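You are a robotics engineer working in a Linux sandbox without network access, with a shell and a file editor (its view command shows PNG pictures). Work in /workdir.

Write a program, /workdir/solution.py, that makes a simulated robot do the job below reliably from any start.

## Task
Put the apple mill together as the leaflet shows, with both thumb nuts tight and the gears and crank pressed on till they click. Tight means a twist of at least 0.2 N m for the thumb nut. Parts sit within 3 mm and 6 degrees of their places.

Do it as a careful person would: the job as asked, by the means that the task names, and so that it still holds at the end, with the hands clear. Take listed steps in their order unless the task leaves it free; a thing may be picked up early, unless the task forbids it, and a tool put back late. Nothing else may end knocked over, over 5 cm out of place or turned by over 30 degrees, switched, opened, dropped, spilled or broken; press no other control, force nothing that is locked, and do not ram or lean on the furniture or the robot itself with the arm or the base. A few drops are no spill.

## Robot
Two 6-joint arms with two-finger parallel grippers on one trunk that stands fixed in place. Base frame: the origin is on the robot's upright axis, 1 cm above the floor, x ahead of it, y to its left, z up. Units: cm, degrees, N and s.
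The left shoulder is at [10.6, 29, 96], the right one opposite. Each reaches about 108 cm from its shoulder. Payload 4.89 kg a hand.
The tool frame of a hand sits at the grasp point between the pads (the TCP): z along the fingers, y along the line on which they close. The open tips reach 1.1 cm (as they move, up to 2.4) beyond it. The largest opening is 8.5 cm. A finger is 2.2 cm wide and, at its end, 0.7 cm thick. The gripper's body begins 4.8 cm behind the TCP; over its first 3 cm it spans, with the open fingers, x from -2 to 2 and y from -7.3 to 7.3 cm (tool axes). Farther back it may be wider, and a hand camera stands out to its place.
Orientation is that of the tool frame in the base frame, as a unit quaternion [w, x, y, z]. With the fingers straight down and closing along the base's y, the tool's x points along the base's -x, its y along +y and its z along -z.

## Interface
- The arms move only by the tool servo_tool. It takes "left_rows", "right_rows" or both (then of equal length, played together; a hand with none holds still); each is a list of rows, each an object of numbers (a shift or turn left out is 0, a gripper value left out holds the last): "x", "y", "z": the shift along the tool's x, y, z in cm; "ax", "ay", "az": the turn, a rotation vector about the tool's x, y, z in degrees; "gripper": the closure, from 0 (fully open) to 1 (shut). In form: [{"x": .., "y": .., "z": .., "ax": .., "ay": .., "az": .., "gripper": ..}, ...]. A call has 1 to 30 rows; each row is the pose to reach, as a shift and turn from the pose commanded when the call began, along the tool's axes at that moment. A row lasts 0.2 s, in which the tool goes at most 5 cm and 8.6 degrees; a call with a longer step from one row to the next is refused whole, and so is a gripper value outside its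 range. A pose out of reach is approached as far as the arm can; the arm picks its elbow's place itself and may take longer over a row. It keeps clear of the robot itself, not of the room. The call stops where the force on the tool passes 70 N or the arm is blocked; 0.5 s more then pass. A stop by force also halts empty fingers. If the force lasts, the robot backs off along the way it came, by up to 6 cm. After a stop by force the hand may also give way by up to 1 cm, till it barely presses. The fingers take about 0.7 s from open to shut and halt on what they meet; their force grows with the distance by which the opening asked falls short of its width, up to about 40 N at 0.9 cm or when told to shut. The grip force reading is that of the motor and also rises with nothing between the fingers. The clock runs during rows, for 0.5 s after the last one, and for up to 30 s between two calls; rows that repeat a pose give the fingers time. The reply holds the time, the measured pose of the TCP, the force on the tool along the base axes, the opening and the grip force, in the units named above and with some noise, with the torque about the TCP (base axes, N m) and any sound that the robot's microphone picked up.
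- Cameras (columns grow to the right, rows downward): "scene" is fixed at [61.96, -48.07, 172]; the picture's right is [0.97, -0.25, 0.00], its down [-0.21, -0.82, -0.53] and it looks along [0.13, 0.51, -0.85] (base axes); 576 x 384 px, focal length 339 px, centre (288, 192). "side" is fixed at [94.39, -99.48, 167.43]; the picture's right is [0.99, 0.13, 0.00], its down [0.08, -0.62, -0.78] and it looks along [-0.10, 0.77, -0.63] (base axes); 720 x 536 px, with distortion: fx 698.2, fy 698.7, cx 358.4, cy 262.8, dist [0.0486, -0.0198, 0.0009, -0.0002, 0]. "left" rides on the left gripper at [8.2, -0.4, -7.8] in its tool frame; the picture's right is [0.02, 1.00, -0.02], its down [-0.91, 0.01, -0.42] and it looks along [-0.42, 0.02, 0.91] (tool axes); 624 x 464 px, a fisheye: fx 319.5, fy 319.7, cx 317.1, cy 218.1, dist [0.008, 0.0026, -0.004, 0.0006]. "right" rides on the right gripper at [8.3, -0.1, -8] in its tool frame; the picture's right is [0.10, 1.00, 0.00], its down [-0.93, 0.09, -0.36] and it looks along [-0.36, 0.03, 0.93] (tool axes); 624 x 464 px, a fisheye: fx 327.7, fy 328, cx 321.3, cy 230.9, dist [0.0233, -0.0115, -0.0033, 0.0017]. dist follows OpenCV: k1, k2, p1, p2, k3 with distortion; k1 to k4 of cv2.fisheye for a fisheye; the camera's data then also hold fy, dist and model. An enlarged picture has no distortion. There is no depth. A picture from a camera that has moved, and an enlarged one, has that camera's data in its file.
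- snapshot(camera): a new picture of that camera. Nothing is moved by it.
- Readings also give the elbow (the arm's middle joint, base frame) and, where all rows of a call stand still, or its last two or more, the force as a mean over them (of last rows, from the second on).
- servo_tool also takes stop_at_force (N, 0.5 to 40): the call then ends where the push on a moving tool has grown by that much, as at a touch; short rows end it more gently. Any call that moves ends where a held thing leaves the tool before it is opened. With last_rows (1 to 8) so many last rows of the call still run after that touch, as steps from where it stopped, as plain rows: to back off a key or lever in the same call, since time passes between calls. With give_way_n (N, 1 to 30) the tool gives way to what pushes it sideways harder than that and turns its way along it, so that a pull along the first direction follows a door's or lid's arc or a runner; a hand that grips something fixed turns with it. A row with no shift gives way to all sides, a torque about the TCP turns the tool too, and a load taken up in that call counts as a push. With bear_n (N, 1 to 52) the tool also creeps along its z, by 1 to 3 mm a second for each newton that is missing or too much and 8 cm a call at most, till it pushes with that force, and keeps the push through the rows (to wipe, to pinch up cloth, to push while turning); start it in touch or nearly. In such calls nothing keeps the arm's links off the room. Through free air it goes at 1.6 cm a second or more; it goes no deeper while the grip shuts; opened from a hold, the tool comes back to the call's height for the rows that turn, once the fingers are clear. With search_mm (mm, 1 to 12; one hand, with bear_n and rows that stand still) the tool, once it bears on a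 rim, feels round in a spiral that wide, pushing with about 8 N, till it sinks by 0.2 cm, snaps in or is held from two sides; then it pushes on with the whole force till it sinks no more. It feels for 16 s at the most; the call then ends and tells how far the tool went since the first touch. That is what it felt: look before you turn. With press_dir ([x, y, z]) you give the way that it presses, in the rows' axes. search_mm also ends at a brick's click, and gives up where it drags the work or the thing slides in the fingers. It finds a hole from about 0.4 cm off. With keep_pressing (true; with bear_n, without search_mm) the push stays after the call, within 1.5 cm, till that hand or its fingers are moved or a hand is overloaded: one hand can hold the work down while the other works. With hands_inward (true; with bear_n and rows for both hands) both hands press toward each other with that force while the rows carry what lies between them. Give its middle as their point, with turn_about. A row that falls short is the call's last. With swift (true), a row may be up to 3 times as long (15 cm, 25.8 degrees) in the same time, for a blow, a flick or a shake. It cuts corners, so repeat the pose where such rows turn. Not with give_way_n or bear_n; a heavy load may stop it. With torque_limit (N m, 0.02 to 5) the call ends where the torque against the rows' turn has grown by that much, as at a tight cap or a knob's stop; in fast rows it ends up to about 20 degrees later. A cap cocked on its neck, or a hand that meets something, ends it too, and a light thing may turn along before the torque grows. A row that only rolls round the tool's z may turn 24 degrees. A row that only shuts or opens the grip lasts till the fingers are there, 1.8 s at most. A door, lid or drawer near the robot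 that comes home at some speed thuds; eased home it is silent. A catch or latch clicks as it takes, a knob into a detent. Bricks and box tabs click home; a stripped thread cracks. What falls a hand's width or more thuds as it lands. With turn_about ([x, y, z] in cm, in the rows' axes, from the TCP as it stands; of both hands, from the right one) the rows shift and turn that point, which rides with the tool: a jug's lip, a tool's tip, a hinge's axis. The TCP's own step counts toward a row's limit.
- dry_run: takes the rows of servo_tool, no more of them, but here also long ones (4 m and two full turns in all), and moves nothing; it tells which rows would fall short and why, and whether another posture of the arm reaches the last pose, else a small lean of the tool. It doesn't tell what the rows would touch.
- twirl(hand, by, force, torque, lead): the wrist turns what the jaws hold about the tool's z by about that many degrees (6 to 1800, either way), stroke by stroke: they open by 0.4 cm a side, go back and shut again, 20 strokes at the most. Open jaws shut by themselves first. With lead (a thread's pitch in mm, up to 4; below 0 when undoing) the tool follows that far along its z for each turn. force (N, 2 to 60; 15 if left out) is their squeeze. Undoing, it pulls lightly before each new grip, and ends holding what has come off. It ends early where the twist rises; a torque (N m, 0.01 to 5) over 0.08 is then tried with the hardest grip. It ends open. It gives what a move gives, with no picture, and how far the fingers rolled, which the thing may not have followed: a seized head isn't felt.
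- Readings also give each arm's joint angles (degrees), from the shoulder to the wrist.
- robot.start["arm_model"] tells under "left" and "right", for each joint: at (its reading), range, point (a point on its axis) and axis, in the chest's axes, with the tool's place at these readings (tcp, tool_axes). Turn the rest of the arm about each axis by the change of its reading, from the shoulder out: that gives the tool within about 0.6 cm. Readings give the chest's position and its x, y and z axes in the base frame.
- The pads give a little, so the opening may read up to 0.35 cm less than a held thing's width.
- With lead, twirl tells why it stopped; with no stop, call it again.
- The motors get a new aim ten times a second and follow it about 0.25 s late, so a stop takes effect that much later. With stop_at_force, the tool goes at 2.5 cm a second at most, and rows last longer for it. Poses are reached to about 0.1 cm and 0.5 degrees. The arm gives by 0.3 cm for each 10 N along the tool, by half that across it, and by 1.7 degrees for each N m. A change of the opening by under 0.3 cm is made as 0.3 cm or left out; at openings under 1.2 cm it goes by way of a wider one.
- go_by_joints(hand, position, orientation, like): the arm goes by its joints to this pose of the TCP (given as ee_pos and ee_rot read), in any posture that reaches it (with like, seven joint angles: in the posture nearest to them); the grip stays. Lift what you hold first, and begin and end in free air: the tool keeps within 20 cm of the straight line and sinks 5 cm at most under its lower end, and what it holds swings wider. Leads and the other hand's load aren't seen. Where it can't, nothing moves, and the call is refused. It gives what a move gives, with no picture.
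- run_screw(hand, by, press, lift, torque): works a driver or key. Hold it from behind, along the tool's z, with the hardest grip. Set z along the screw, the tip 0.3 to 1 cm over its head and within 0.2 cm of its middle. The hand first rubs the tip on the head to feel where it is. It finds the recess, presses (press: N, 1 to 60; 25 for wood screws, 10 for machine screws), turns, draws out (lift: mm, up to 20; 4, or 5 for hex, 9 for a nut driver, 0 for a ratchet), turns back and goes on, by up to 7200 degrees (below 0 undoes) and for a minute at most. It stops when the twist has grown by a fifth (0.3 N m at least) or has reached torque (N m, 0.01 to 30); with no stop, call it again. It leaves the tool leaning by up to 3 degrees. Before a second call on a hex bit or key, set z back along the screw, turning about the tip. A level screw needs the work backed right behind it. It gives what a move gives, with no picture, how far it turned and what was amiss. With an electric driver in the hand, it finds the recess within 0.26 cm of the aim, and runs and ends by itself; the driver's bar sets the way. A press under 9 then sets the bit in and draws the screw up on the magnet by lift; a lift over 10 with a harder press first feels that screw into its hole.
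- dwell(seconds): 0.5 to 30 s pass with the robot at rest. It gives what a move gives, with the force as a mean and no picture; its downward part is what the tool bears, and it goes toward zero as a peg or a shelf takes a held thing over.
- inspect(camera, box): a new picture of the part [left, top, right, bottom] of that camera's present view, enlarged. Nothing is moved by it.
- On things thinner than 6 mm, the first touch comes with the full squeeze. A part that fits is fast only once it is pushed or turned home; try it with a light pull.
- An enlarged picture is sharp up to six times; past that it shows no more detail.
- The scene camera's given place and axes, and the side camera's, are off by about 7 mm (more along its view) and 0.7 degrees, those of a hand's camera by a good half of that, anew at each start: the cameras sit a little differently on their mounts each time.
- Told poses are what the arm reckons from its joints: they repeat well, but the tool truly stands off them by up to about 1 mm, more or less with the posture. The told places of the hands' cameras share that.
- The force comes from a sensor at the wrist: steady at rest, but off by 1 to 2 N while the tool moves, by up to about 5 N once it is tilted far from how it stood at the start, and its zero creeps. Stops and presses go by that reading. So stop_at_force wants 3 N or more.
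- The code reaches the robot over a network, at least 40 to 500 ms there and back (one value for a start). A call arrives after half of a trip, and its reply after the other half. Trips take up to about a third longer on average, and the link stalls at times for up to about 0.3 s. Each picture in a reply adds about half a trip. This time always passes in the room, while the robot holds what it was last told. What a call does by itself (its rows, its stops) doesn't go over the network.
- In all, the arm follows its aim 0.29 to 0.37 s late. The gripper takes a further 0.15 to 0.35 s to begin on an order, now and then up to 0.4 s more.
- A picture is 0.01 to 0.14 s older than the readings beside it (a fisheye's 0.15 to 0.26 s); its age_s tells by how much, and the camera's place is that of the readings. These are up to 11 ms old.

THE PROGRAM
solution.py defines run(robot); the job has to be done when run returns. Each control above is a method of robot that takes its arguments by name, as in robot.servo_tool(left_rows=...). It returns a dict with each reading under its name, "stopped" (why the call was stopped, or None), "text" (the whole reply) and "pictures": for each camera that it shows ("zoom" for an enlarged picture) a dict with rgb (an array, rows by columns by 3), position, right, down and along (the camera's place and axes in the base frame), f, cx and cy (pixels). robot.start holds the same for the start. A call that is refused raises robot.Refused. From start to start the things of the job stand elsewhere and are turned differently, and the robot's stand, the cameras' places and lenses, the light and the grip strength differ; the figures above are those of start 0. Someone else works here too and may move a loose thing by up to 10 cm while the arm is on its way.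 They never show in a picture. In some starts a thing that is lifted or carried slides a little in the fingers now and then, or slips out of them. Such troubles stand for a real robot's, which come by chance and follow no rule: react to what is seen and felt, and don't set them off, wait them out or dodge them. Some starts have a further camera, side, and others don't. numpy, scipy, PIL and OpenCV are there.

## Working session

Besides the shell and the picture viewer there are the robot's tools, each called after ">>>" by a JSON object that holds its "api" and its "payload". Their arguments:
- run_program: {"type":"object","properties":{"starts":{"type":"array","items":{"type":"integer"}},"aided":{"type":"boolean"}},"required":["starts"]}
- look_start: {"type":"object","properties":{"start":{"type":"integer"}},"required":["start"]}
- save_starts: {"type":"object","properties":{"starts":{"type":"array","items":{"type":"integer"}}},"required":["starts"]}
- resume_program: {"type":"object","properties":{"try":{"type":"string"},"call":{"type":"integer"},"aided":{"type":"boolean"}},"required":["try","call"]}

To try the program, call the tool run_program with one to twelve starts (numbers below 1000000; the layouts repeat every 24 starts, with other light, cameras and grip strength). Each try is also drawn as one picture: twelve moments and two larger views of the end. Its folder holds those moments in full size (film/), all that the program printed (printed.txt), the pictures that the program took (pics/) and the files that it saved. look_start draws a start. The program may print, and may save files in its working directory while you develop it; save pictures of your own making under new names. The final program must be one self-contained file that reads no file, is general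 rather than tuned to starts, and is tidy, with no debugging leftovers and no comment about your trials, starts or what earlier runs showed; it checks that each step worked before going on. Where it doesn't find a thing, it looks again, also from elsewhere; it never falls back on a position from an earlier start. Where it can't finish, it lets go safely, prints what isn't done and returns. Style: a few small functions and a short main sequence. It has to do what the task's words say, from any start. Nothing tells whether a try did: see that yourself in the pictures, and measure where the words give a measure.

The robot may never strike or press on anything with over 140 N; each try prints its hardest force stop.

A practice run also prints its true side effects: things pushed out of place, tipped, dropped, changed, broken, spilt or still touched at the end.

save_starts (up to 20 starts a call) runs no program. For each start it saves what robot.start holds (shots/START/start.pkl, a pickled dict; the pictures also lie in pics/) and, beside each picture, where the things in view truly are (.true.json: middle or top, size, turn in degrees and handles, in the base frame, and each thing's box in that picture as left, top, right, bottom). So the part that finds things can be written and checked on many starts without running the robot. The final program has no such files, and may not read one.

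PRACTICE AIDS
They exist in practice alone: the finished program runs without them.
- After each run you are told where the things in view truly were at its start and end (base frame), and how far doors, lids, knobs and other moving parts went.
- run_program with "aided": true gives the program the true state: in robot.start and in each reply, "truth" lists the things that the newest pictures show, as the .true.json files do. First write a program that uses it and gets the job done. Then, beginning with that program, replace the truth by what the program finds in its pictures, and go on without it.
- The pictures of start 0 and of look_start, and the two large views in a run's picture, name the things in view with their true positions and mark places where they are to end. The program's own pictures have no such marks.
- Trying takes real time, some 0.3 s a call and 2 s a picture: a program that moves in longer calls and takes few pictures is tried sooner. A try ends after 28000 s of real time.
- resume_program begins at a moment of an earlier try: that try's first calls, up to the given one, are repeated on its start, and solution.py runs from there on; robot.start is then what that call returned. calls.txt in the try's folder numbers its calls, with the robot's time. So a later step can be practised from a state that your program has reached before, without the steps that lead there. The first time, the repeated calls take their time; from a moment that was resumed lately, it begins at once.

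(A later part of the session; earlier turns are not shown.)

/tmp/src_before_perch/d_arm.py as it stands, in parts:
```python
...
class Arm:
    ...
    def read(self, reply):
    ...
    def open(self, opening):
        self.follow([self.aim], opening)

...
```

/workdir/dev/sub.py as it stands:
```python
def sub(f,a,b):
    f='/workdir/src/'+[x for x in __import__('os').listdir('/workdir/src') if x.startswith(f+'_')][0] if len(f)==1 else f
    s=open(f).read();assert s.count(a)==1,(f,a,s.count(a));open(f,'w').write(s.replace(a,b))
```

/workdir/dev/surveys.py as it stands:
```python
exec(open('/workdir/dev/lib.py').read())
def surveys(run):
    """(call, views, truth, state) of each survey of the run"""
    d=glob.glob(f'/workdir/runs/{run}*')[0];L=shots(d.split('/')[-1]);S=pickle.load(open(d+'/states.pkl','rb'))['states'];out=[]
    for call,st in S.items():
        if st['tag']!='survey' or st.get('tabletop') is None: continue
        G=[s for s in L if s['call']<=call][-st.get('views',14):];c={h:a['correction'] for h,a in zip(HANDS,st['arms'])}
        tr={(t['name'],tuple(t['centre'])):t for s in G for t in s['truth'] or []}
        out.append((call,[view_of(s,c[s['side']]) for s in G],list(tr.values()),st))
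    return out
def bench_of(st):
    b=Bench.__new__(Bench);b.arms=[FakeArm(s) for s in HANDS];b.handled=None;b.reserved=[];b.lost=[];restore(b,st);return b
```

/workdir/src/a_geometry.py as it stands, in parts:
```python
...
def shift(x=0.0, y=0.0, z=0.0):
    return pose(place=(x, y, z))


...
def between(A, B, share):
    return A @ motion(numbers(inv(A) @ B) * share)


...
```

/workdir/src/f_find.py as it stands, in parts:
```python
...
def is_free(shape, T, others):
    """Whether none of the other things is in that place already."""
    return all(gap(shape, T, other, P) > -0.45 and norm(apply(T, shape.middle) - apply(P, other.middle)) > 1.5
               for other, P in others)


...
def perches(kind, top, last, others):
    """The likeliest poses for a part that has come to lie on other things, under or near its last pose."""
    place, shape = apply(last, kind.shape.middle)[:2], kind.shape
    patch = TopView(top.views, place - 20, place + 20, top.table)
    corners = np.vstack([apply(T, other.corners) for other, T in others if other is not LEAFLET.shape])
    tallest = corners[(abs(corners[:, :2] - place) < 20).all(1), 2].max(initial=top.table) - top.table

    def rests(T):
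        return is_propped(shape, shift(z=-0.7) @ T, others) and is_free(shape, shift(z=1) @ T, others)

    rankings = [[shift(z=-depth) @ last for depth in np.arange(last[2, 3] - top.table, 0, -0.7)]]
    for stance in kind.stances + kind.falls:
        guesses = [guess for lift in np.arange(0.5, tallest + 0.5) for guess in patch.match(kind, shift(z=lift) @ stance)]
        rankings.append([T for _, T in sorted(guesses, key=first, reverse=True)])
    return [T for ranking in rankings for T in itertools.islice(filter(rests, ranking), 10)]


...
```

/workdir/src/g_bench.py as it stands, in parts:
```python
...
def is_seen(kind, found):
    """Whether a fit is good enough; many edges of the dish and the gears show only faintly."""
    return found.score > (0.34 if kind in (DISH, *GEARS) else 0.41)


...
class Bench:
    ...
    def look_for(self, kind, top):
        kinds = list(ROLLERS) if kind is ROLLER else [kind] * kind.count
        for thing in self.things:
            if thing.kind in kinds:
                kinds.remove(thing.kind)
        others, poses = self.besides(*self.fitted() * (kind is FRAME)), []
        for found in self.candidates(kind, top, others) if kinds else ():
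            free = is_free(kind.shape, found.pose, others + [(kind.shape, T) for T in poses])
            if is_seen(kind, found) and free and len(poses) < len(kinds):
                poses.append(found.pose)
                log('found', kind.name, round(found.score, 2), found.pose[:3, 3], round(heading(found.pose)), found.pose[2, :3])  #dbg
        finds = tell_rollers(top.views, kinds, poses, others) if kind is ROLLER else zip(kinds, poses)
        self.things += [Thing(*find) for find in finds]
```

```bash
cd /workdir && cat src/h_plan.py src/j_main.py
```

```text
# ---------------------------------------------------------------- choosing arms, grips and places

BACK, PLAY, RELEASE, STOPOVER = 9.0, 1.6, 0.8, 7.0

# One arm takes a part at `start` and brings it to `end`; `direct` is False if that is only a stopover.
Plan = namedtuple("Plan", "cost arm part grip start end direct")
NO_PLAN = Plan(np.inf, *[None] * 6)

# Poses that will do for a part, the way by which it leaves them, the hands that may be used,
# how far it is turned on there, and whether it takes a firm grip.
Goal = namedtuple("Goal", "poses way hands twist firm", defaults=[3 * UP, HANDS, 0, False])

# The room that the mill takes up while it is built, and the room that the hands need round it.
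MILL = Kind("mill", Shape([box(span(11), (-12, 9.5), (0, 1.8)), box(span(8.2), (-11, 8), (1.8, 16.7)),
                           box(span(3.5), (8, 9.65), span(0.6, AXLE_HEIGHT))]))
BASE = Shape(MILL.shape.solids[:1])
BALL = Shape(lathe((-5.5, 4), (-3, 6), (3, 6), (5.5, 4)))
WORKROOM = Shape([box(span(13), (-14, 11.5), (0, 20)), box(span(10), (-26, 19), (5, 20))])


class Holds:
    """The ways for an arm to hold a part at a goal; the fingers open by `play` there."""

    def __init__(self, bench, arm, part, goal, play=PLAY):
        self.bench, self.arm, self.part, self.way, self.play, self.judged = bench, arm, part, goal.way, play, {}
        self.poses = (np.array(goal.poses)[:, None] @ part.kind.alike).reshape(-1, 4, 4)
        tools = self.poses @ np.array([grip.pose for grip in part.kind.grips])[:, None]
        lean = np.degrees(np.arccos(np.clip(-tools[..., 2, 2], -1, 1)))
        costs = np.where((lean < (3 if goal.twist else 72)) & (arm.side in goal.hands), (lean / 30) ** 2, np.inf)
        onward = [tools @ turn("z", angle) for angle in range(0, goal.twist + 1, 20)]
        costs += np.max([strain(arm.side, T) for T in (tools @ shift(z=-BACK), shift(*goal.way) @ tools, *onward)], 0)
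        costs[[goal.firm and grip.rough for grip in part.kind.grips]] = np.inf
        self.bounds = dict(zip(part.kind.grips, costs))

    def crowding(self, grip, P):
        """How near the hand comes to other things there: 0 if far, infinite if it might touch."""
        T, wide, least = P @ grip.pose, grip.width + self.play, 1.0
        if gap(self.arm.housing, T, self.part.shape, P) < 0.5:
            return np.inf
        out = shift(*self.way) @ T
        held = [T, shift(*self.way / 3) @ T, out] + [raised(self.arm.side, out, out[2, 3] + rise) for rise in (4, 8)]
        stations = [(T @ shift(z=-back), wide) for back in (0, 2, 5, BACK)] + [(U, grip.width) for U in held if U is not None]
        for U, opening in stations:
            least = min(least, self.bench.room(self.arm, U, opening, self.part, alone=True))
            if least < 0.15:
                return np.inf
        rolls = posture(self.arm.side, np.array([U for U, _ in stations]))[:, 5]
        return 4 * (1 - least) ** 2 if np.ptp(rolls) < 90 else np.inf

    def best(self, grip):
        """The cost and the part's pose for the best use of one grip."""
        if grip not in self.judged:
            best, bounds = (np.inf, None), self.bounds[grip]
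            for p in np.argsort(bounds):
                if bounds[p] >= best[0] - 0.2:
                    break
                best = min(best, (bounds[p] + self.crowding(grip, self.poses[p]), self.poses[p]), key=first)
            self.judged[grip] = best
        return self.judged[grip]


def best_carry(takes, puts):
    """The best hand and grip with which to both take a part and put it down."""
    best = NO_PLAN
    options = [(take.bounds[grip].min() + put.bounds[grip].min() + grip.cost, grip, take, put)
               for take, put in zip(takes, puts) for grip in take.bounds]
    for bound, grip, take, put in sorted(options, key=first):
        if bound >= best.cost - 0.2:
            break
        cost, start = take.best(grip)
        if cost < best.cost:
            more, end = put.best(grip)
            best = min(best, Plan(cost + more + grip.cost, take.arm, take.part, grip, start, end, True), key=first)
    return best


def free_spots(bench, part, middle, keep_out=(), room=2.0, falls=False):
    """Poses on the table, near `middle` and away from the edge first, where the part has room round it."""
    grid = np.mgrid[48:105:3, -75:76:3].reshape(2, -1).T
    stances = [T for T in part.kind.stances + part.kind.falls * falls if apply(T, part.shape.corners)[:, 2].min() < 0.2]
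    random, others, used = np.random.default_rng(0), [*bench.besides(part), *keep_out], set()
    edginess = norm(bench.inland(np.c_[grid, np.zeros(len(grid))]), axis=1)
    for x, y in grid[np.argsort(norm(grid - middle, axis=1) + 3 * edginess)]:
        if any(math.dist((x, y), place) < 5 for place in used):
            continue
        site = shift(x, y, bench.table) @ turn("z", random.uniform(0, 60))
        for T in (site @ turn("z", yaw) @ S for S in stances for yaw in np.arange(0, part.kind.period(S), 60)):
            if on_table(bench.tabletop, apply(T, part.shape.corners), 3) \
                    and all(gap(part.shape, T, *other, room) >= room for other in others):
                used.add((x, y))
                yield T


def both_hands(bench, part, goal, play=PLAY):
    return [Holds(bench, arm, part, goal, play) for arm in bench.arms]


def can_hold(hands, most=np.inf):
    return any(holds.best(grip)[0] < most for holds in hands for grip in holds.bounds)


def can_take(bench, part):
    return can_hold(both_hands(bench, part, Goal([part.pose])), 9)


def plan_carry(bench, part, goal):
    """Brings the part to the goal, or else to the first of one or two stopovers on the table."""
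    takes, puts = both_hands(bench, part, Goal([part.pose])), both_hands(bench, part, goal, RELEASE)
    best, reached, leading = best_carry(takes, puts), [], []
    spots = free_spots(bench, part, (68, 0.3 * goal.poses[0][1, 3]), falls=part.has_fallen())
    for count, spot in zip(range(200 * (can_hold(takes) and can_hold(puts))), spots):
        if best.cost < STOPOVER + 2 + count / 6:
            break
        there = both_hands(bench, part, Goal([spot]))
        leg, onward = best_carry(takes, there)._replace(direct=False), best_carry(there, puts).cost
        best = min(best, leg._replace(cost=leg.cost + STOPOVER + onward), key=first)
        reached.append((leg.cost, there, leg))
        leading.append((onward, there))
    for (cost, here, leg), (onward, there) in itertools.product(sorted(reached, key=first)[:40], sorted(leading, key=first)[:10]):
        cost += 2 * STOPOVER + onward
        if cost < best.cost - STOPOVER:
            best = min(best, leg._replace(cost=cost + best_carry(here, there).cost), key=first)
    return best


def plan_aside(bench, part, keep_out):
    """Brings the part elsewhere on the table, with as much room round it as can be had."""
    plan = NO_PLAN
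    for room in (8, 4, 2, 1.2):
        spots = list(itertools.islice(free_spots(bench, part, (70, part.pose[1, 3]), keep_out, room), 30))
        plan = min(plan, plan_carry(bench, part, Goal(spots)) if spots else NO_PLAN, key=first)
        if plan.cost < STOPOVER:
            break
    return plan


def rear_arm(bench, F):
    """The arm on the side to which the frame turns its back."""
    return bench.arms[int(F[1, 1] < 0)]


def plan_prop(bench, F, x, alone=False):
    """A pose for the shut fingers 1 cm behind the back wall, under the shaft at x."""
    arm, tips, options = rear_arm(bench, F), box(span(PAD / 2), span(0.75), span(0, tip_reach(0))).low, []
    for swing, lean, roll in itertools.product(range(-60, 61, 10), (50, 35, 65), range(0, 360, 30)):
        T = turn("z", swing) @ turn("x", -lean) @ DOWN @ turn("z", roll)
        ends = apply(T, tips)
        T = F @ shift(x - ends[:, 0].mean(), WALL + 1.9 - ends[:, 1].min(), 7.5 - ends[:, 2].mean()) @ T
        options.append((strain(arm.side, T) + (swing / 30) ** 2 + 0.3 * (roll % 90 > 0), T))
    return next((T for cost, T in sorted(options, key=first) if cost < 9
                 and all(bench.room(arm, U, 0, alone=alone) > 0.9 for U in (T, T @ shift(z=-4)))), None)


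class Ways:
    """The best ways for the frame over the table, from where it stands to each pose of a grid.

    A way costs by its length, by how near it passes things, and by the loose parts that must be moved out of it."""

    def __init__(self, bench, stays=None):
        frame, middle = bench.frame, shift(*BASE.middle[:2])
        grid = np.array([[[shift(x, y)] for y in range(-56, 57, 2)] for x in range(-44, 15, 2)])
        grid = grid @ frame.pose @ middle @ turns("z", 48) @ inv(middle)
        self.poses, nodes = grid.reshape(-1, 4, 4), np.arange(grid.size // 16).reshape(grid.shape[:3])
        self.start = abs(self.poses - frame.pose).sum((1, 2)).argmin()
        self.things = [thing for thing in bench.things if thing is not frame]
        self.room = np.array([self.gaps([(thing.shape, thing.pose)]) - 2 * (thing.kind is LEAFLET) for thing in self.things])
        self.blocked = self.room < np.minimum(1.8, self.room[:, [self.start]] - 0.3)
        self.reach = reach(self.spread(circle(WALL, 4))).max(1)
        barred = (self.reach > max(92, self.reach[self.start] + 2)) | ~on_table(bench.tabletop, self.spread([BASE.middle]), 8)
        toll = 0.08 + 0.04 * np.clip(3.5 - self.room, 0, 2).sum(0) + 1e3 * barred
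        clearing = np.array([1.5 + t.shape.radius / 5 if t.kind in MOVABLE and t is not stays else 1e3 for t in self.things])
        a = nodes[1:-1, 1:-1].ravel()
        steps = [(x, y, 0) for x in (-1, 0, 1) for y in (-1, 0, 1) if x or y] + [(0, 0, s) for s in SIDES]
        ends = [np.roll(nodes, step, (0, 1, 2))[1:-1, 1:-1].ravel() for step in steps]
        costs = [norm(step) * toll[b] + clearing @ (self.blocked[:, b] > self.blocked[:, a]) for step, b in zip(steps, ends)]
        graph = csr_matrix((np.concatenate(costs), (np.tile(a, len(steps)), np.concatenate(ends))), (nodes.size,) * 2)
        self.costs, self.before = csgraph.dijkstra(graph, indices=self.start, return_predecessors=True, limit=100)
        self.costs[~on_table(bench.tabletop, self.spread(BASE.corners), 0)] = np.inf

    def spread(self, points):
        """Where these points of the frame are at each pose."""
        return points @ self.poses[:, :3, :3].transpose(0, 2, 1) + self.poses[:, None, :3, 3]

    def gaps(self, things):
        """At each pose, the distance from the frame's outline to the nearest of the (shape, pose) things."""
        points = np.vstack([apply(T, shape.skin) for shape, T in things])
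        points = np.unique((2 * points[points[:, 2] < self.poses[0, 2, 3] + 15, :2]).round() @ (0.5, 0.5j))
        middles, back = np.complex64([self.spread([BASE.middle])[:, 0, :2] @ (1, 1j), self.poses[:, :2, 0] @ (1, -1j)])
        least = np.full(len(middles), np.inf, np.float32)
        for point in np.complex64(points):
            local = (point - middles) * back
            least = np.minimum(least, np.maximum(abs(local.real) - 11, abs(local.imag) - 10.75))
        return least

    def best(self, costs):
        """With these costs for the poses added, the ways from the best on: cost, poses and the parts that lie in it."""
        costs = costs + self.costs
        while np.isfinite(costs.min()):
            cost, nodes = costs.min(), [costs.argmin()]
            change = self.poses - self.poses[nodes[0]]
            log('way to', self.poses[nodes[0]][:3, 3], round(heading(self.poses[nodes[0]])), round(costs.min(), 1))  #dbg
            costs[(norm(change[:, :2, 3], axis=1) < 2.5) & (norm(change[:, :2, 0], axis=1) < 0.2)] = np.inf
            while nodes[-1] != self.start:
                nodes.append(self.before[nodes[-1]])
            yield cost, self.poses[nodes[::-1]], list(itertools.compress(self.things, self.blocked[:, nodes].any(1)))


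def plan_shove(bench, way):
    """The hand and grip that bring the frame farthest along its way, and over how many poses."""
    takes = both_hands(bench, bench.frame, Goal([bench.frame.pose]))
    for count in range(len(way), 1, -1):
        puts = both_hands(bench, bench.frame, Goal([way[count - 1]]))
        for holds in puts:
            for grip, bounds in holds.bounds.items():
                bounds += strain(holds.arm.side, way[:count] @ grip.pose).max()
        plan = best_carry(takes, puts)
        if plan is not NO_PLAN:
            return plan, count
    raise Trouble("neither hand can move the frame")


def workplaces(bench):
    """Ways to poses of the frame at which one arm can work at its front and the other at its back."""
    ways = Ways(bench)
    outward, across = -ways.poses[:, 0, 1], abs(ways.poses[:, 1, 3])
    costs = (np.maximum([ways.reach - 77, across - 20, 20 * outward, *(5 - ways.room) * ~ways.blocked], 0) ** 2).sum(0) / 16
    costs[ways.start] -= 2
    costs[(ways.reach > 84.5) | (outward > 0.3) | (outward < -0.6)] = np.inf
    return ways.best(costs)


def rollers(F):
    """The kinds of roller and the x of their shafts; the hand has room for the second only if it is the near one."""
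    return [(LONG_ROLLER, AXLE), (SHORT_ROLLER, -AXLE)][::1 if F[0, 0] > 0 else -1]


def plan_workplace(bench):
    """The way to the best workplace at which the whole job can be done, and the parts that have to be moved first."""
    frame, loose = bench.frame, bench.loose()
    bare, parts = bench.imagine(loose), [thing for thing in bench.things if thing.kind.grips]
    empty, best = bare.imagine([frame]), (np.inf, None, None)
    for cost, way, blockers in workplaces(bench):
        if cost >= best[0]:
            break
        place = way[-1]
        then = bench.imagine([part for part in parts if part.kind is not rollers(place)[1][0]], [Thing(MILL, place)])
        if any(plan_prop(then, place, s * AXLE, alone=True) is None for s in SIDES):
            continue
        last = then.imagine([], [Thing(HOPPER, place @ shift(z=HOPPER_HEIGHT))])
        blockers += [part for part in parts
                     if part not in [frame, *blockers] and not can_take(last if part.kind is GUARD else then, part)]
        log('  blockers', [(part.kind.name, can_take(bare, part)) for part in blockers])  #dbg
        if all(part in loose and can_take(empty, part) for part in blockers):
            detour = 0 if all(can_take(bare, part) for part in blockers) else 12
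            best = min(best, (cost + detour, way, blockers), key=first)
    if best[1] is None:
        raise Trouble("there is no place to work on the frame")
    return best[1:]
# ---------------------------------------------------------------- the job

def seats(bench):
    """The leaflet's steps in their order; each is worked out when its turn has come."""
    yield Seat(DISH, shift(z=1.45), UP, 13, 1.2)
    yield from (Seat(kind, shift(x, 0, AXLE_HEIGHT), UP, 5.5, 1.8) for kind, x in rollers(bench.frame.pose))
    yield from (Seat(BOARD, shift(6.6 * s, 0, 8.05), UP, 7.1, 4.5) for s in SIDES)
    yield from (Seat(BAR, shift(0, WALL * s, WALL_TOP), UP, 5.2, 2.55) for s in SIDES)
    yield from (Seat(NUT, shift(0, WALL * s, 13.35), UP, 4, 1.35, 0.78) for s in SIDES)
    yield Seat(SMALL_GEAR, on_shaft(-AXLE, -8.15), OUT, 6, 3.1, 0.2)
    yield Seat(LARGE_GEAR, meshing(bench.all(SMALL_GEAR)[0]), OUT, 8, 5.4, 0.2)
    yield Seat(CRANK, on_shaft(AXLE, -11.1), OUT, 5.3, 2.4, 0.2)
    yield Seat(HOPPER, shift(z=HOPPER_HEIGHT), UP, 5.2, 2.7)
    yield Seat(GUARD, bench.all(HOPPER)[0].seat @ shift(z=7.2), UP, 4.5, 1.7)


def clear_hands(bench):
    for arm in sorted(bench.arms, key=lambda arm: arm.load is not None):
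        empty_hand(bench, arm)


def persist(bench, step, *arguments):
    """Does a step; after a mishap it clears the hands, looks over the table and tries anew, rather by another grip."""
    for attempt in range(8):
        try:
            if attempt or bench.frame is None:
                clear_hands(bench)
                bench.survey()
            step(bench, *arguments)
            return True
        except (Trouble, ValueError) as trouble:
            log('TROUBLE', trouble, '' if isinstance(trouble, Trouble) else __import__('traceback').format_exc())  #dbg
            print(f"Mishap: {trouble}.")
            if bench.handled:
                bench.handled.grip.cost += 0.7
    return False


def lower_load(bench, arm):
    if arm.load:
        with suppress(Trouble):
            arm.slide(shift(z=bench.table - arm.pose[2, 3]) @ arm.aim, 0.4, stop_at_force=4)
        let_go(arm)


def finish(bench):
    """Leaves both hands empty and clear; a load with no free way to a place is lowered where it is."""
    for arm in sorted(bench.arms, key=lambda arm: arm.load is not None):
        for step in (empty_hand, empty_hand, lower_load, Bench.park):
            with suppress(Trouble):
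                step(bench, arm)


def run(robot):
    bench = Bench(robot)
    done = persist(bench, stand_frame) and all(persist(bench, mount, seat) for seat in seats(bench))
    finish(bench)
    fitted = [part.kind for part in bench.fitted()]
    missing = [kind.name for kind in PARTS if fitted.count(kind) < kind.count]
    print("The mill is put together." if done else f"Not fitted: {', '.join(missing)}.")
```

```bash
cd /workdir && cat src/i_steps.py
```

```text
# ---------------------------------------------------------------- carrying parts

def pinched(part, place, angle):
    """Uncertainty of a held part, in its own axes: it can slide along the pads, a gear roll between them, the dish sag."""
    closing, rolling, sagging = abs(part.held[1, :3]), UP * (part.kind in GEARS), 0.6 + 0.25 * angle * (part.kind is DISH)
    return np.r_[place * (1 - closing) + 0.05 * closing, sagging * (1 - closing) + angle * (closing + rolling)]


def grasp(bench, plan):
    arm, part, grip = plan.arm, plan.part, plan.grip
    log('plan', part.kind.name, arm.side, round(plan.cost, 1), 'direct' if plan.direct else 'stopover', plan.end[:3, 3], 'tool z', (plan.start @ grip.pose)[:3, 2], (plan.end @ grip.pose)[:3, 2])  #dbg
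    bench.handled, part.grip = part, grip
    bench.park(bench.other(arm))
    bench.put(part, plan.start)
    bench.travel(arm, part.pose @ grip.pose @ shift(z=-BACK), grip.width + PLAY)
    bench.confirm(part, arm.look(), lying(part.pose, 0.3, 15 / part.shape.radius))
    T = part.pose @ grip.pose
    if not (arm.slide(T @ shift(z=-5)) and arm.slide(T, 0.5, stop_at_force=6)):
        raise Trouble(f"the fingers met something on their way to the {part.kind.name}")
    arm.open(0)
    if abs(arm.opening - grip.width) > min(0.45, 0.5 * grip.width):
        raise Trouble(f"the fingers missed the {part.kind.name}")
    along_pads = motion(numbers(inv(arm.pose) @ T) * (1, 0, 1, 0, 1, 0))
    arm.load, part.held = part, along_pads @ inv(grip.pose)


def take(bench, plan):
    grasp(bench, plan)
    if not plan.arm.slide(shift(z=3) @ plan.arm.aim, 0.5, stop_at_force=16):
        let_go(plan.arm)
        raise Trouble(f"the {plan.part.kind.name} is caught on something")


def slides(bench, arm, view):
    """Fits of the load as if it had slid in the fingers, each with a doubt; a slide straight down has the least."""
    part, down = arm.load, arm.pose[:3, 1] * arm.pose[2, 1] - UP
    yield 1.8, bench.measure(part, [view], pinched(part, 0.5, 5))
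    if part.kind not in (NUT, *GEARS):
        yield 0.8, max((fit(part.shape, shift(*down * depth) @ part.pose, [view], pinched(part, 0.12, 2.5),
                            bench.besides(part), coarse=False) for depth in np.arange(0.3, 2, 0.25)), key=evidence)


def see_load(bench, arm, view):
    """Measures how the load sits in the fingers."""
    part = arm.load
    part.pose = arm.pose @ part.held
    still = bench.measure(part, [view], pinched(part, 0.08, 0.5), coarse=False)
    options = [(still.score, still.pose if still.count > 250 and still.score > 0.55 else part.pose)]
    options += [(slid.score - min(0.15, doubt / math.sqrt(slid.count)), slid.pose)
                for doubt, slid in slides(bench, arm, view) if slid.count > 40 and is_seen(part.kind, slid)]
    if max(options, key=first) is not options[0]: log('    SLID', numbers(inv(part.pose) @ max(options, key=first)[1]))  #dbg
    part.pose = max(options, key=first)[1]
    part.held = inv(arm.pose) @ part.pose


def let_go(arm):
    part, arm.load = arm.load, None
    arm.open(max(arm.opening, part.grip.width + RELEASE))
    arm.slide(arm.aim @ shift(z=-BACK))


def set_down(bench, arm, spot):
    part = arm.load
    bench.travel(arm, shift(z=3) @ spot @ inv(part.held))
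    see_load(bench, arm, arm.look())
    T = spot @ inv(part.held)
    if arm.slide(shift(z=0.6) @ T, 0.5, stop_at_force=6):
        arm.slide(shift(z=-0.8) @ T, 0.1, stop_at_force=4)
    let_go(arm)
    bench.put(part, spot)
    bench.confirm(part, arm.look(), lying(spot, 0.3, 15 / part.shape.radius))


def fetch(bench, part, goal):
    """Gets the part into a hand that can bring it to the goal; a fallen one is first laid the right way up."""
    if part.has_fallen():
        move_aside(bench, part)
    for _ in range(5):
        plan = plan_carry(bench, part, goal)
        if plan is NO_PLAN:
            make_room(bench, part, goal, 0)
            continue
        take(bench, plan)
        if plan.direct:
            return plan
        set_down(bench, plan.arm, plan.end)
    raise Trouble(f"the {part.kind.name} can't be brought to its place")


def make_room(bench, part, goal, depth):
    """Moves aside a neighbour that keeps the hands from the part or from its goal."""
    ends = [(part.shape, T) for T in (part.pose, goal.poses[0])]
    near = sorted((thing for thing in bench.loose() + [bench.frame] * (not bench.fitted()) if thing is not part),
                  key=lambda thing: min(gap(*end, thing.shape, thing.pose, 30) for end in ends) + 30 * (thing is bench.frame))
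    for count, thing in enumerate(near if depth < 3 else (), 1):
        plan = plan_carry(bench.imagine(near[:count]), part, goal)
        if plan is NO_PLAN:
            continue
        keep_out = [(part.shape, plan.end)]
        for T in (plan.start @ plan.grip.pose, plan.end @ plan.grip.pose):
            balls = arm_balls(plan.arm.side, posture(plan.arm.side, T))[0][LOWER_ARM]
            keep_out += [(jaws(WIDEST), T), (plan.arm.housing, T), *((BALL, shift(*ball)) for ball in balls)]
        if thing is not bench.frame:
            return move_aside(bench, thing, keep_out, depth + 1)
        ways = Ways(bench, stays=part)
        for _, way, blockers in ways.best(np.where(ways.gaps(keep_out) > 3, 0, np.inf)):
            return move_frame(bench, way, blockers, depth + 1)
    raise Trouble(f"there is no way to move the {part.kind.name}")


def move_aside(bench, part, keep_out=(), depth=0):
    for _ in range(5):
        plan = plan_aside(bench, part, [*keep_out, *bench.reserved])
        if plan is NO_PLAN:
            make_room(bench, part, Goal([part.pose]), depth)
            continue
        take(bench, plan)
        set_down(bench, plan.arm, plan.end)
        if plan.direct:
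            return
    raise Trouble(f"there is no room for the {part.kind.name}")


def stands_at(thing, T):
    return np.less(apart(thing.pose, T), (1.5, 4)).all()


def move_frame(bench, way, blockers, depth=0):
    """Clears the way and slides the frame along it; lifted by one wall, it would pry the fingers open."""
    frame, eased = bench.frame, shift(z=0.8)
    bench.reserved += [(BASE, T) for T in way[::2]]
    for part in blockers:
        if stands_at(frame, way[0]):
            move_aside(bench, part, depth=depth)
    while len(way) > 1 and stands_at(frame, way[0]):
        plan, count = plan_shove(bench, way)
        arm, tools = plan.arm, eased @ way[:count] @ plan.grip.pose
        grasp(bench, plan)
        arm.slide(eased @ arm.aim)
        arm.follow([T for A, B in zip([arm.aim, *tools[1:]], tools[1:]) for T in straight(A, B, 0.5, 2.6)], stop_at_force=40)
        arm.slide(shift(z=tools[0, 2, 3] - eased[2, 3] - arm.pose[2, 3]) @ arm.pose, 0.3)
        let_go(arm)
        frame.pose = shift(*frame.pose[:2, 3], bench.table) @ turn("z", heading(frame.pose))
        bench.confirm(frame, arm.look(), lying(frame.pose, 0.5, 1.5))
        way = way[count - 1:]


def stand_frame(bench):
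    """Stands the frame where both arms can work on it, after moving the parts that it would hit or hem in."""
    for _ in range(5):
        way, blockers = plan_workplace(bench)
        bench.reserved = [(WORKROOM, way[-1])]
        move_frame(bench, way, blockers)
        if stands_at(bench.frame, way[-1]):
            return
    raise Trouble("the frame can't be brought to a workplace")


def empty_hand(bench, arm):
    """Puts down what the hand holds, or draws it back from what it may stand round, and parks it."""
    part = arm.load
    if part and part.kind is FRAME:
        let_go(arm)
    elif part and arm.has_lost_hold():
        bench.lose(part)
        let_go(arm)
    elif part:
        for spot in itertools.islice(free_spots(bench, part, arm.pose[:2, 3]), 300):
            cost, end = Holds(bench, arm, part, Goal([spot]), RELEASE).best(part.grip)
            if cost < 9:
                set_down(bench, arm, end)
                break
    elif bench.table and arm.pose[2, 3] < bench.table + 28 and bench.room(arm, arm.pose, arm.opening, enough=2) < 2:
        arm.open(arm.opening + RELEASE)
        arm.slide(arm.aim @ shift(z=-5), 0.5, stop_at_force=10)
    bench.park(arm)


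# ---------------------------------------------------------------- fitting parts

OUT = np.array([0.0, -1.0, 0.0])
FIRST_TURN = 120
SPIRAL = [shift(*turn("z", 137.5 * k)[:2, 0] * 0.065 * math.sqrt(k)) for k in (*range(2, 22), 0)]
TWISTS = [turn("z", s * angle) for angle in (3, 6, 9, 12) for s in SIDES]
HELD_BY_WALL = (DISH, HOPPER)  # These would tilt if the hand bore on them to feel round.
STANDING = np.array([0.2, 0.2, 0.08, 0.2, 0.2, 0.6])

# The kind of part, where it goes on the frame, and the way out from there. So far along that way it is
# well clear of the frame (entry), about to touch it (hover), and as far in as it goes freely (stop).
Seat = namedtuple("Seat", "kind pose way entry hover stop", defaults=[0.0])


def on_shaft(x, y):
    return shift(x, y, AXLE_HEIGHT) @ turn("x", 90)


def meshing(small):
    """The large gear's place, turned so that its teeth go between those of the small one."""
    angle = heading(turn("x", -90) @ small.seat)
    return on_shaft(AXLE, -8.15) @ turn("z", (180 - 12 * angle) / 16)


def sits_at(part, T):
    middle = shift(*part.shape.middle)
    return np.less(apart(part.pose @ middle, T @ middle), (0.18 if part.kind is DISH else 0.27, 5)).all()


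def prop(bench, x):
    """Sets the shut fingers against the back wall, behind a shaft, so that the frame can't give way."""
    F = bench.frame.pose
    arm, T = rear_arm(bench, F), plan_prop(bench, F, x)
    if T is None:
        raise Trouble("the other hand can't get behind the frame")
    arm.open(0)
    bench.travel(arm, T @ shift(z=-4))
    arm.slide(T, 0.5, stop_at_force=5)
    arm.slide(shift(*F[:3, :3] @ OUT * 2.4) @ T, 0.1, stop_at_force=4)


class Fitting:
    """A held part on its way into its seat."""

    def __init__(self, bench, plan, seat):
        self.bench, self.arm, self.part, self.seat = bench, plan.arm, plan.part, seat
        self.place, self.aside, self.arm.clicked = inv(bench.frame.pose) @ plan.end, np.eye(4), False
        self.landmark = bench.all(HOPPER)[0] if seat.kind is GUARD else bench.frame

    def tool(self, distance):
        off = self.seat.pose @ shift(z=distance) @ self.aside @ inv(self.seat.pose)
        return self.bench.frame.pose @ off @ self.place @ inv(self.part.held)

    def distance(self):
        return (inv(self.bench.frame.pose) @ self.arm.pose @ self.part.held - self.place)[:3, 3] @ self.seat.way

    def inward(self):
        return self.bench.frame.pose[:3, :3] @ -self.seat.way

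    def sight(self, slack=1):
        view = self.arm.look()
        see_load(self.bench, self.arm, view)
        self.bench.confirm(self.landmark, view, STANDING * (slack, slack, 1, 1, 1, slack))
        if self.part.kind is LARGE_GEAR and self.distance() > 3:
            self.mesh(view)

    def mesh(self, view):
        """Sees how the small gear's teeth stand now."""
        small = self.bench.all(SMALL_GEAR)[0]
        found = self.bench.measure(small, [view], (0.08, 0.08, 0.08, 0.5, 0.5, 8))
        if is_seen(SMALL_GEAR, found):
            small.seat = small.seat @ turn("z", heading(inv(small.pose) @ found.pose))
            self.place = min(meshing(small) @ LARGE_GEAR.alike, key=lambda T: apart(T, self.place)[1])

    def line_up(self):
        self.aside = np.eye(4)
        self.sight(2)
        for _ in range(3):
            self.arm.slide(self.tool(self.seat.hover), 0.5, stop_at_force=6)
            self.sight()
            log('    hover off', numbers(inv(self.tool(self.seat.hover) @ self.part.held) @ self.part.pose))  #dbg
            if np.less(apart(self.part.pose, self.tool(self.seat.hover) @ self.part.held), (0.1, 0.55)).all():
                break

    def is_in(self, slack=0.18):
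        log('    distance', round(self.distance(), 2))  #dbg
        return self.distance() < self.seat.stop + slack

    def withdraw(self):
        """Draws the part out again; False if it holds fast."""
        before = self.distance()
        out = shift(*self.inward() * min(0, before - self.seat.entry)) @ self.arm.aim
        return self.arm.slide(out, 0.15, stop_at_force=4 if self.seat.stop else 10) \
            or self.distance() > before + 0.6 and self.withdraw()

    def advance(self):
        self.arm.slide(self.tool(self.seat.stop - 0.3), 0.2 if self.seat.way is UP else 0.12,
                       stop_at_force=3.5 if self.part.kind in HELD_BY_WALL else 6)

    def peck(self, tries):
        """Where the part has caught, eases it off and tries it a little aside."""
        middle, caught = self.aside, self.distance()
        for aside in tries:
            if self.is_in():
                return
            if self.distance() < caught - 0.5:
                return self.peck(tries)
            self.arm.slide(self.tool(caught + 0.25), 0.2)
            self.aside = middle @ aside
            if self.arm.slide(self.tool(caught + 0.25), 0.1, stop_at_force=5):
                self.advance()

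    def insert(self):
        self.bench.travel(self.arm, self.tool(self.seat.entry))
        if self.seat.way is OUT:
            self.sight(2)
            prop(self.bench, self.place[0, 3])
        for attempt in range(3):
            self.line_up()
            checkpoint(self.bench, 'hover ' + self.part.kind.name)  #dbg
            self.advance()
            if self.part.kind is LARGE_GEAR and 1.1 < self.distance() < 1.7:
                self.peck(TWISTS)
            if self.part.kind in HELD_BY_WALL or attempt == 2:
                self.peck(SPIRAL)
            elif attempt or not self.is_in():
                self.arm.feel(self.inward())
            self.sight()
            if self.is_in(0.18 if self.seat.stop else 0.5) and (self.part.kind is not NUT or self.start_thread()):
                return
            self.withdraw()
        raise Trouble(f"the {self.part.kind.name} doesn't go into its place")

    def start_thread(self):
        """Turns the nut on without letting go of it, and tries it with a light pull."""
        nut, held = shift(z=-0.12) @ self.arm.pose @ self.part.held, self.part.held
        self.arm.follow([nut @ turn("z", -angle) @ inv(held) for angle in range(0, FIRST_TURN + 1, 8)])
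        self.arm.slide(self.arm.pose)
        return not self.withdraw() and self.is_in()

    def tighten(self):
        self.place = self.place @ turn("z", -FIRST_TURN)
        height, self.part.held = self.distance(), inv(self.part.grip.pose)
        self.arm.open(self.part.grip.width + RELEASE)
        self.arm.slide(self.tool(height), 0.2)
        for _ in range(5):
            self.arm.call("twirl", hand=self.arm.side, by=1800, torque=0.35, lead=1.25)
            if "torque asked for" in self.arm.stopped and self.distance() < height - 0.3:
                return
        let_go(self.arm)
        raise Trouble("the thumb nut doesn't come tight")

    def press(self):
        """Pushes harder and harder till the part clicks home, and takes the other hand off the frame."""
        start, before, helper = self.arm.pose, self.arm.force, self.bench.other(self.arm)
        for depth in np.arange(0.4, 5.5, 0.25):
            if self.arm.clicked or apart(start, self.arm.pose)[0] > 2.8 or norm(self.arm.force - before) > 56:
                break
            self.arm.slide(shift(*self.inward() * depth) @ start)
        self.arm.slide(self.arm.pose)
        helper.slide(shift(*self.inward() * 1.5) @ helper.aim @ shift(z=-3), 1)
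        if not self.arm.clicked and self.withdraw():
            raise Trouble(f"the {self.part.kind.name} doesn't click home")

    def centre(self, F):
        """Slides the guard to the middle of the frame, last seen at F, since its play adds to the hopper's."""
        bench, frame = self.bench, self.bench.frame
        if apart(frame.pose, F)[0] < 0.7:
            bench.put(frame, F)
            bench.put(frame, bench.measure(frame, [self.arm.look()], STANDING).pose)
            self.arm.slide(shift(z=0.05 + 0.03 * max(0, self.arm.force[2])) @ self.arm.pose)
            for _ in range(3):
                off = (frame.pose @ self.place - self.part.pose)[:2, 3]
                log('    off centre', off)  #dbg
                if norm(off) > 0.06:
                    self.arm.slide(shift(*off + 0.03 * unit(off)) @ self.arm.aim, 0.05, stop_at_force=5)

    def leave(self):
        """Lets go, and checks that the part sits in its place."""
        bench, part = self.bench, self.part
        let_go(self.arm)
        view, part.seat = self.arm.look(), self.place
        bench.confirm(self.landmark, view, STANDING * (3, 3, 1, 1, 1, 3))
        found = bench.measure(part, [view], (0.15, 0.15, 0.15, 1.5, 1.5, 1.5))
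        log('   seated', part.kind.name, round(found.score, 2), numbers(inv(part.pose) @ found.pose))  #dbg
        bench.handled = None
        if not (self.seat.stop or is_seen(part.kind, found) and sits_at(part, found.pose)):
            part.seat, part.pose = None, found.pose
            raise Trouble(f"the {part.kind.name} doesn't sit in its place")
        checkpoint(bench, 'done ' + part.kind.name)  #dbg


def mount(bench, seat):
    """Fits the part for this seat; of two alike, it takes one that had got lost, else the one more to the seat's side."""
    if any(part.kind is seat.kind and apart(part.seat, seat.pose)[0] < 2 for part in bench.fitted()):
        return
    F = bench.frame.pose
    loose = [part for part in bench.all(seat.kind) if part.seat is None]
    if not loose:
        raise Trouble(f"the {seat.kind.name} is not to be seen")
    for part, place in itertools.product(loose, seat.pose @ seat.kind.alike):
        if not seat.stop and sits_at(part, F @ place):
            part.seat = place
            log('   seated by itself')  #dbg
            return
    part = max(loose, key=lambda part: part.pose[1, 3] * (F @ seat.pose - F)[1, 3])
    if any(thing.kind is seat.kind for thing in bench.lost):
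        part = max(reversed(loose), key=lambda part: is_propped(part.shape, shift(z=-1) @ part.pose, [(MILL.shape, F)]))
    goal = Goal([F @ seat.pose], F[:3, :3] @ seat.way * seat.entry, HANDS if seat.way is UP else [bench.other(rear_arm(bench, F)).side],
                FIRST_TURN * (seat.kind is NUT), True)
    bench.reserved = [(WORKROOM, F)]
    for thing in bench.loose() if seat.way is OUT else ():
        if thing.kind in (HOPPER, CRANK) and thing is not part and gap(thing.shape, thing.pose, WORKROOM, F) < 0:
            move_aside(bench, thing)
    fitting = Fitting(bench, fetch(bench, part, goal), seat)
    try:
        fitting.insert()
        if seat.kind is NUT:
            fitting.tighten()
        elif seat.way is OUT:
            fitting.press()
        elif seat.kind is GUARD:
            fitting.centre(F)
    except Trouble:
        if fitting.arm.load:
            fitting.withdraw()
        raise
    fitting.leave()
```

```bash
cd /workdir && cat build.py dev/perch_test.py dev/pp.sh dev/find_test.py dev/sub.py dev/br.sh dev/lg.sh; ls; ls dev; df -h /workdir | tail -1
```

```text
import sys,glob,re
# build.py [extra files...]: debug build; build.py final: the tidy one
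final=sys.argv[1:]==['final']
state=''
for a in sys.argv[1:]:
    if ':' in a:
        import pickle,base64
        run,call=a.split(':');sys.argv.remove(a)
        st=pickle.load(open(glob.glob(f'runs/{run}*/states.pkl')[0],'rb'))['states'][int(call)]
        state=f"import base64\nSTATE = pickle.loads(base64.b64decode({base64.b64encode(pickle.dumps(st))!r})); CALLS[0] = {call}\n"
files=['src/head.py']+([] if final else ['dev/dbg.py'])+sorted(glob.glob('src/?_*.py'))+([] if final else sys.argv[1:])
parts=[open(f).read().strip('\n') for f in files]
text='\n\n\n'.join(parts)+'\n'+state
if final: text=''.join(l for l in text.splitlines(True) if not l.rstrip().endswith('#dbg'))
compile(text,'solution.py','exec');open('solution.py','w').write(text);print(len(text.splitlines()),'lines')
# perch_test.py runs...: the survey after drops against the truth
exec(open('/workdir/dev/surveys.py').read())
log=lambda *a:0
for run in [a for a in sys.argv[1:] if a[0]!='-']:
    run,*at=run.split(':');S=surveys(run)
    if at:
        S=[s for s in S if s[0]==int(at[0])];d=glob.glob(f'/workdir/runs/{run}*')[0];FT=pickle.load(open(d+'/states.pkl','rb'))['fits'];L=pickle.load(open(d+'/shots.pkl','rb'))
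        m=re.findall(r'DROP ([a-z ]+) (way|seat) \[(.*?)\]',open(d+'/log.txt').read().split(f'checkpoint {at[0]} survey')[0])[-1]
        T=[f for f in FT if f['name']==m[0] and L[f['shot']]['call']<int(at[0])-20][-1]['pose'].copy();T[:3,3]=np.float64(m[2].split());S[0][3].setdefault('drops',[(m[0],T)])
        if at[1:]: S[0][3]['things'].pop()
    else: S=[s for s in S if 'drops' in s[3]] or S[1:3]
    tr=list({(t['name'],tuple(t['centre'])):t for s in S for t in s[2]}.values())
    for call,views,_,st in S[:2 if '-2' in sys.argv else 1]:
        b=bench_of(st);K=kinds();b.tour=lambda:views
        if 'drops' not in st: b.things=[t for t in b.things if t.kind is not DISH];st['drops']=[('pulp dish',b.frame.pose)]
        b.lost=[Thing(K[n],T) for n,T in st['drops']];old=b.things[:];t0=time.time();CANDS.clear();b.survey();msg=[]
        left=[t for t in tr if t['name'] not in('roller rest','leaflet','windfall apple')];tiles=[]
        def dist(k,T,u):
            c=apply(T,k.shape.corners);return min(norm(apply(T,k.shape.middle)-u['centre']),norm((c.min(0)+c.max(0))/2-u['centre']))-(k in(FRAME,CRANK,HOPPER,ROLLER))*1.2
        def tile(k,T,text):
            v=best_views(views,k.shape,T)[0];im=draw(v,[(k.shape,T)],k=2) if 'MISS' not in text else cv2.resize(v.rgb,None,fx=2,fy=2);p=v.project(apply(T,[k.shape.middle]))[0]*2
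            im=cv2.getRectSubPix(im,(300,300),tuple(map(float,p)));cv2.putText(im,text,(2,14),0,.5,(255,255,0));tiles.append(im)
        for t in b.things:
            if not t.kind.grips: continue
            c=[u for u in left if t.kind.name in u['name'] and dist(t.kind,t.pose,u)<.8]
            if c: left.remove(c[0])
            if t in old and (c or not tr or t.seat is not None): continue
            k=ROLLER if t.kind in ROLLERS else t.kind;C=CANDS.get(k.name,[]);me=[(m,f) for m,f in C if norm((f.pose-t.pose)[:3,3])<.01][:1];rival=[(m,f) for m,f in C if norm(apply(f.pose,k.shape.middle)-apply(t.pose,k.shape.middle))>3][:1]
            msg.append(f"{'ok' if c else 'FALSE '+str(t.pose[:3,3].round(1))} {t.kind.name} z{apply(t.pose,t.shape.corners)[:,2].min()-b.table:.1f} up{t.pose[2,2]:.2f} "+' vs '.join(f'{m:.2f}/{f.score:.2f}' for m,f in me+rival));tile(t.kind,t.pose,msg[-1][:22])
        for u in left:
            k=K[u['name'].replace('mill ','')];k=ROLLER if k in ROLLERS else k;near=[(m,f) for m,f in CANDS.get(k.name,[]) if dist(k,f.pose,u)<1.5][:1]
            msg.append(f"MISSED {u['name']} {u['centre']} tilt {u.get('tilt')} "+''.join(f'{m:.2f}/{f.score:.2f}/{f.count}' for m,f in near));tile(k,shift(*u['centre']-k.shape.middle),msg[-1][:22])
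        print(run,call,round(time.time()-t0),'s','; '.join(msg),flush=True);sheet(tiles,4,f'/tmp/perch_{run}.png')
#!/bin/bash
export OMP_NUM_THREADS=1 OPENBLAS_NUM_THREADS=1; cd /workdir
python3 dev/perch_test.py $1 033_start75 034_start96 034_start97 034_start98 034_start99 > /tmp/p1.txt 2>&1 &
python3 dev/perch_test.py $1 034_start100 034_start101 034_start102 034_start103 > /tmp/p2.txt 2>&1; wait
cat /tmp/p1.txt /tmp/p2.txt | python3 -c "
import sys,re
for l in sys.stdin:
    print(re.sub(r'ok ([a-z]+ )?([a-z]+) z\S+ up\S+ (\S+)/\S+ vs (\S+)/[^;\s]+',r'\2 \3:\4',l.strip()))"
# find_test.py runs...: find everything anew in each recorded survey, and compare with the truth
exec(open('/workdir/dev/surveys.py').read())
FOUND=[];log=lambda *a:FOUND.append(a) if a[0]=='found' else 0
for run in [a for a in sys.argv[1:] if a[0]!='-']:
    for call,views,tr,st in surveys(run):
        b=bench_of(st);b.things=[t for t in b.things if t.kind is LEAFLET or t.seat is not None];b.tour=lambda:views;t0=time.time();FOUND.clear();b.survey();msg=[]
        left=[t for t in tr if t['name'] not in('roller rest','leaflet','windfall apple')];sc={tuple(f[3]):f[2] for f in FOUND}
        for t in b.things:
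            if not t.kind.grips: continue
            m=apply(t.pose,t.shape.middle);c=[u for u in left if t.kind.name in u['name'] and norm(m-u['centre'])<(2 if t.kind in(FRAME,CRANK,HOPPER) else 1)]
            if c: left.remove(c[0])
            if t.seat is None and (t.has_fallen() or tr and not c): msg.append(f"{'FALSE ' if tr and not c else ''}{t.kind.name} {m.round(1)} up {t.pose[2,:3].round(1)} {sc.get(tuple(t.pose[:3,3]))} tilt {c and c[0].get('tilt')}")
        msg+=[f"MISSED {u['name']} {u['centre']} {u.get('tilt')}" for u in left]+[f'no {k.name}' for k in PARTS+(REST,CRATE) if len(b.all(k))<k.count and not(tr and k in PARTS)]
        print(run,call,round(time.time()-t0),'s',min((f[2],f[1]) for f in FOUND),msg,flush=True)
def sub(f,a,b):
    f='/workdir/src/'+[x for x in __import__('os').listdir('/workdir/src') if x.startswith(f+'_')][0] if len(f)==1 else f
    s=open(f).read();assert s.count(a)==1,(f,a,s.count(a));open(f,'w').write(s.replace(a,b))
#!/bin/bash
# br.sh run : brief log, a line a part
/workdir/dev/lg.sh $1 300 | python3 -c "
import sys,re
out=[]
for l in sys.stdin:
    l=l.strip();t=l.split(' ',1)[-1]
    if t.startswith('plan'): out.append('\n'+l.split(' [')[0].replace('plan ',''))
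    elif t.startswith('distance'): out.append('d'+t[9:])
    elif t.startswith('seated'): out.append('seat'+re.sub('^[a-z ]*',' ',t))
    elif 'since the first touch' in t: out.append('FEEL'+t.split(':')[-1])
    elif 'heard' in t: out.append(t[1:].strip().upper())
    elif t.startswith(('TROUBLE','SLID','Traceback','workplace')): out.append(t[:90] if t[0]!='S' else 'SLID')
    elif t.startswith('checkpoint') and 'hover' not in t: out.append('@'+t.split()[1])
    elif 'twirl' in t: out.append('twirl')
print(' '.join(out))"
#!/bin/bash
# lg.sh run : compact log
f=$(ls -d /workdir/runs/$1*/log.txt | head -1)
grep -v -e "> stopped" -e " shot " $f | sed -e 's/the force on the tool changed by as much as was asked.*/TOUCH/' -e 's/ (\(left\|right\) hand)//' -e "s/{'stop_at_force': \([0-9.]*\)}/sf\1/" -e 's/  */ /g' -e 's/\[ /[/g' -e 's/ \]/]/g' -e 's/-0\.\([] ]\)/0\1/g' -e 's/\([[ -]\)0\./\1./g' | cut -c1-${2:-220}
build.py
dev
mont.py
pics
runs
shots
show.py
solution.py
src
start0
ba.py
br.sh
ctx.sh
dbg.py
drop.py
drop2.py
exp_small.py
fails.py
find_test.py
gripcheck.py
inhand.py
inhand2.py
judge.py
lasttruth.py
leaf_1.pkl
leaf_10.pkl
leaf_3.pkl
leaf_4.pkl
leaf_7.pkl
leaf_8.pkl
leaflet.png
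lg.sh
lib.py
m1.py
m2.py
m3.py
notwirl.py
only_frame.py
perch_test.py
plan_test.py
pm.py
poses.pkl
pp.sh
pt.sh
resume.py
run_a.py
run_b.py
run_survey.py
see.py
slip.py
sub.py
surveys.py
sv.py
sv_opt.py
tables.pkl
topple.py
tr.py
tv.py
wrap.py
x_lib.py
/dev/vda        252G  7.5G   74G  10% /
```

```bash
cd /workdir && python3 - <<'E'
exec(open('dev/sub.py').read())
sub('g','''            free = is_free(kind.shape, found.pose, others + [(kind.shape, T) for T in poses])
            if is_seen(kind, found) and free and len(poses) < len(kinds):
''','''            is_new = len(poses) < len(kinds) and is_free(kind.shape, found.pose, [(kind.shape, T) for T in poses])
            if is_seen(kind, found) and is_new and any(is_free(kind.shape, shift(z=z) @ found.pose, others) for z in (0, 1)):
''')
sub('f','''    for stance in kind.stances + kind.falls:
        guesses =''','''    for stance in kind.stances + kind.falls + [between(np.eye(4), T, 0.5) for T in kind.falls]:
        guesses =''')
E
export OMP_NUM_THREADS=1 OPENBLAS_NUM_THREADS=1
(timeout 560 python3 dev/perch_test.py 035_start107:339:1 035_start105:800 > /tmp/q1.txt 2>&1 &
timeout 560 python3 dev/perch_test.py 035_start106:163 > /tmp/q2.txt 2>&1; wait); cat /tmp/q1.txt /tmp/q2.txt
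```

```text
035_start107 339 20 s ok bearing bar z12.2 up1.00 1.71/0.80 vs 1.02/0.57
035_start105 800 18 s MISSED scraper board [73.3, 23.6, 87.6] tilt 37 0.12/0.28/663
035_start106 163 19 s MISSED scraper board [65.9, 5.8, 87.9] tilt 41 0.02/0.25/694
```

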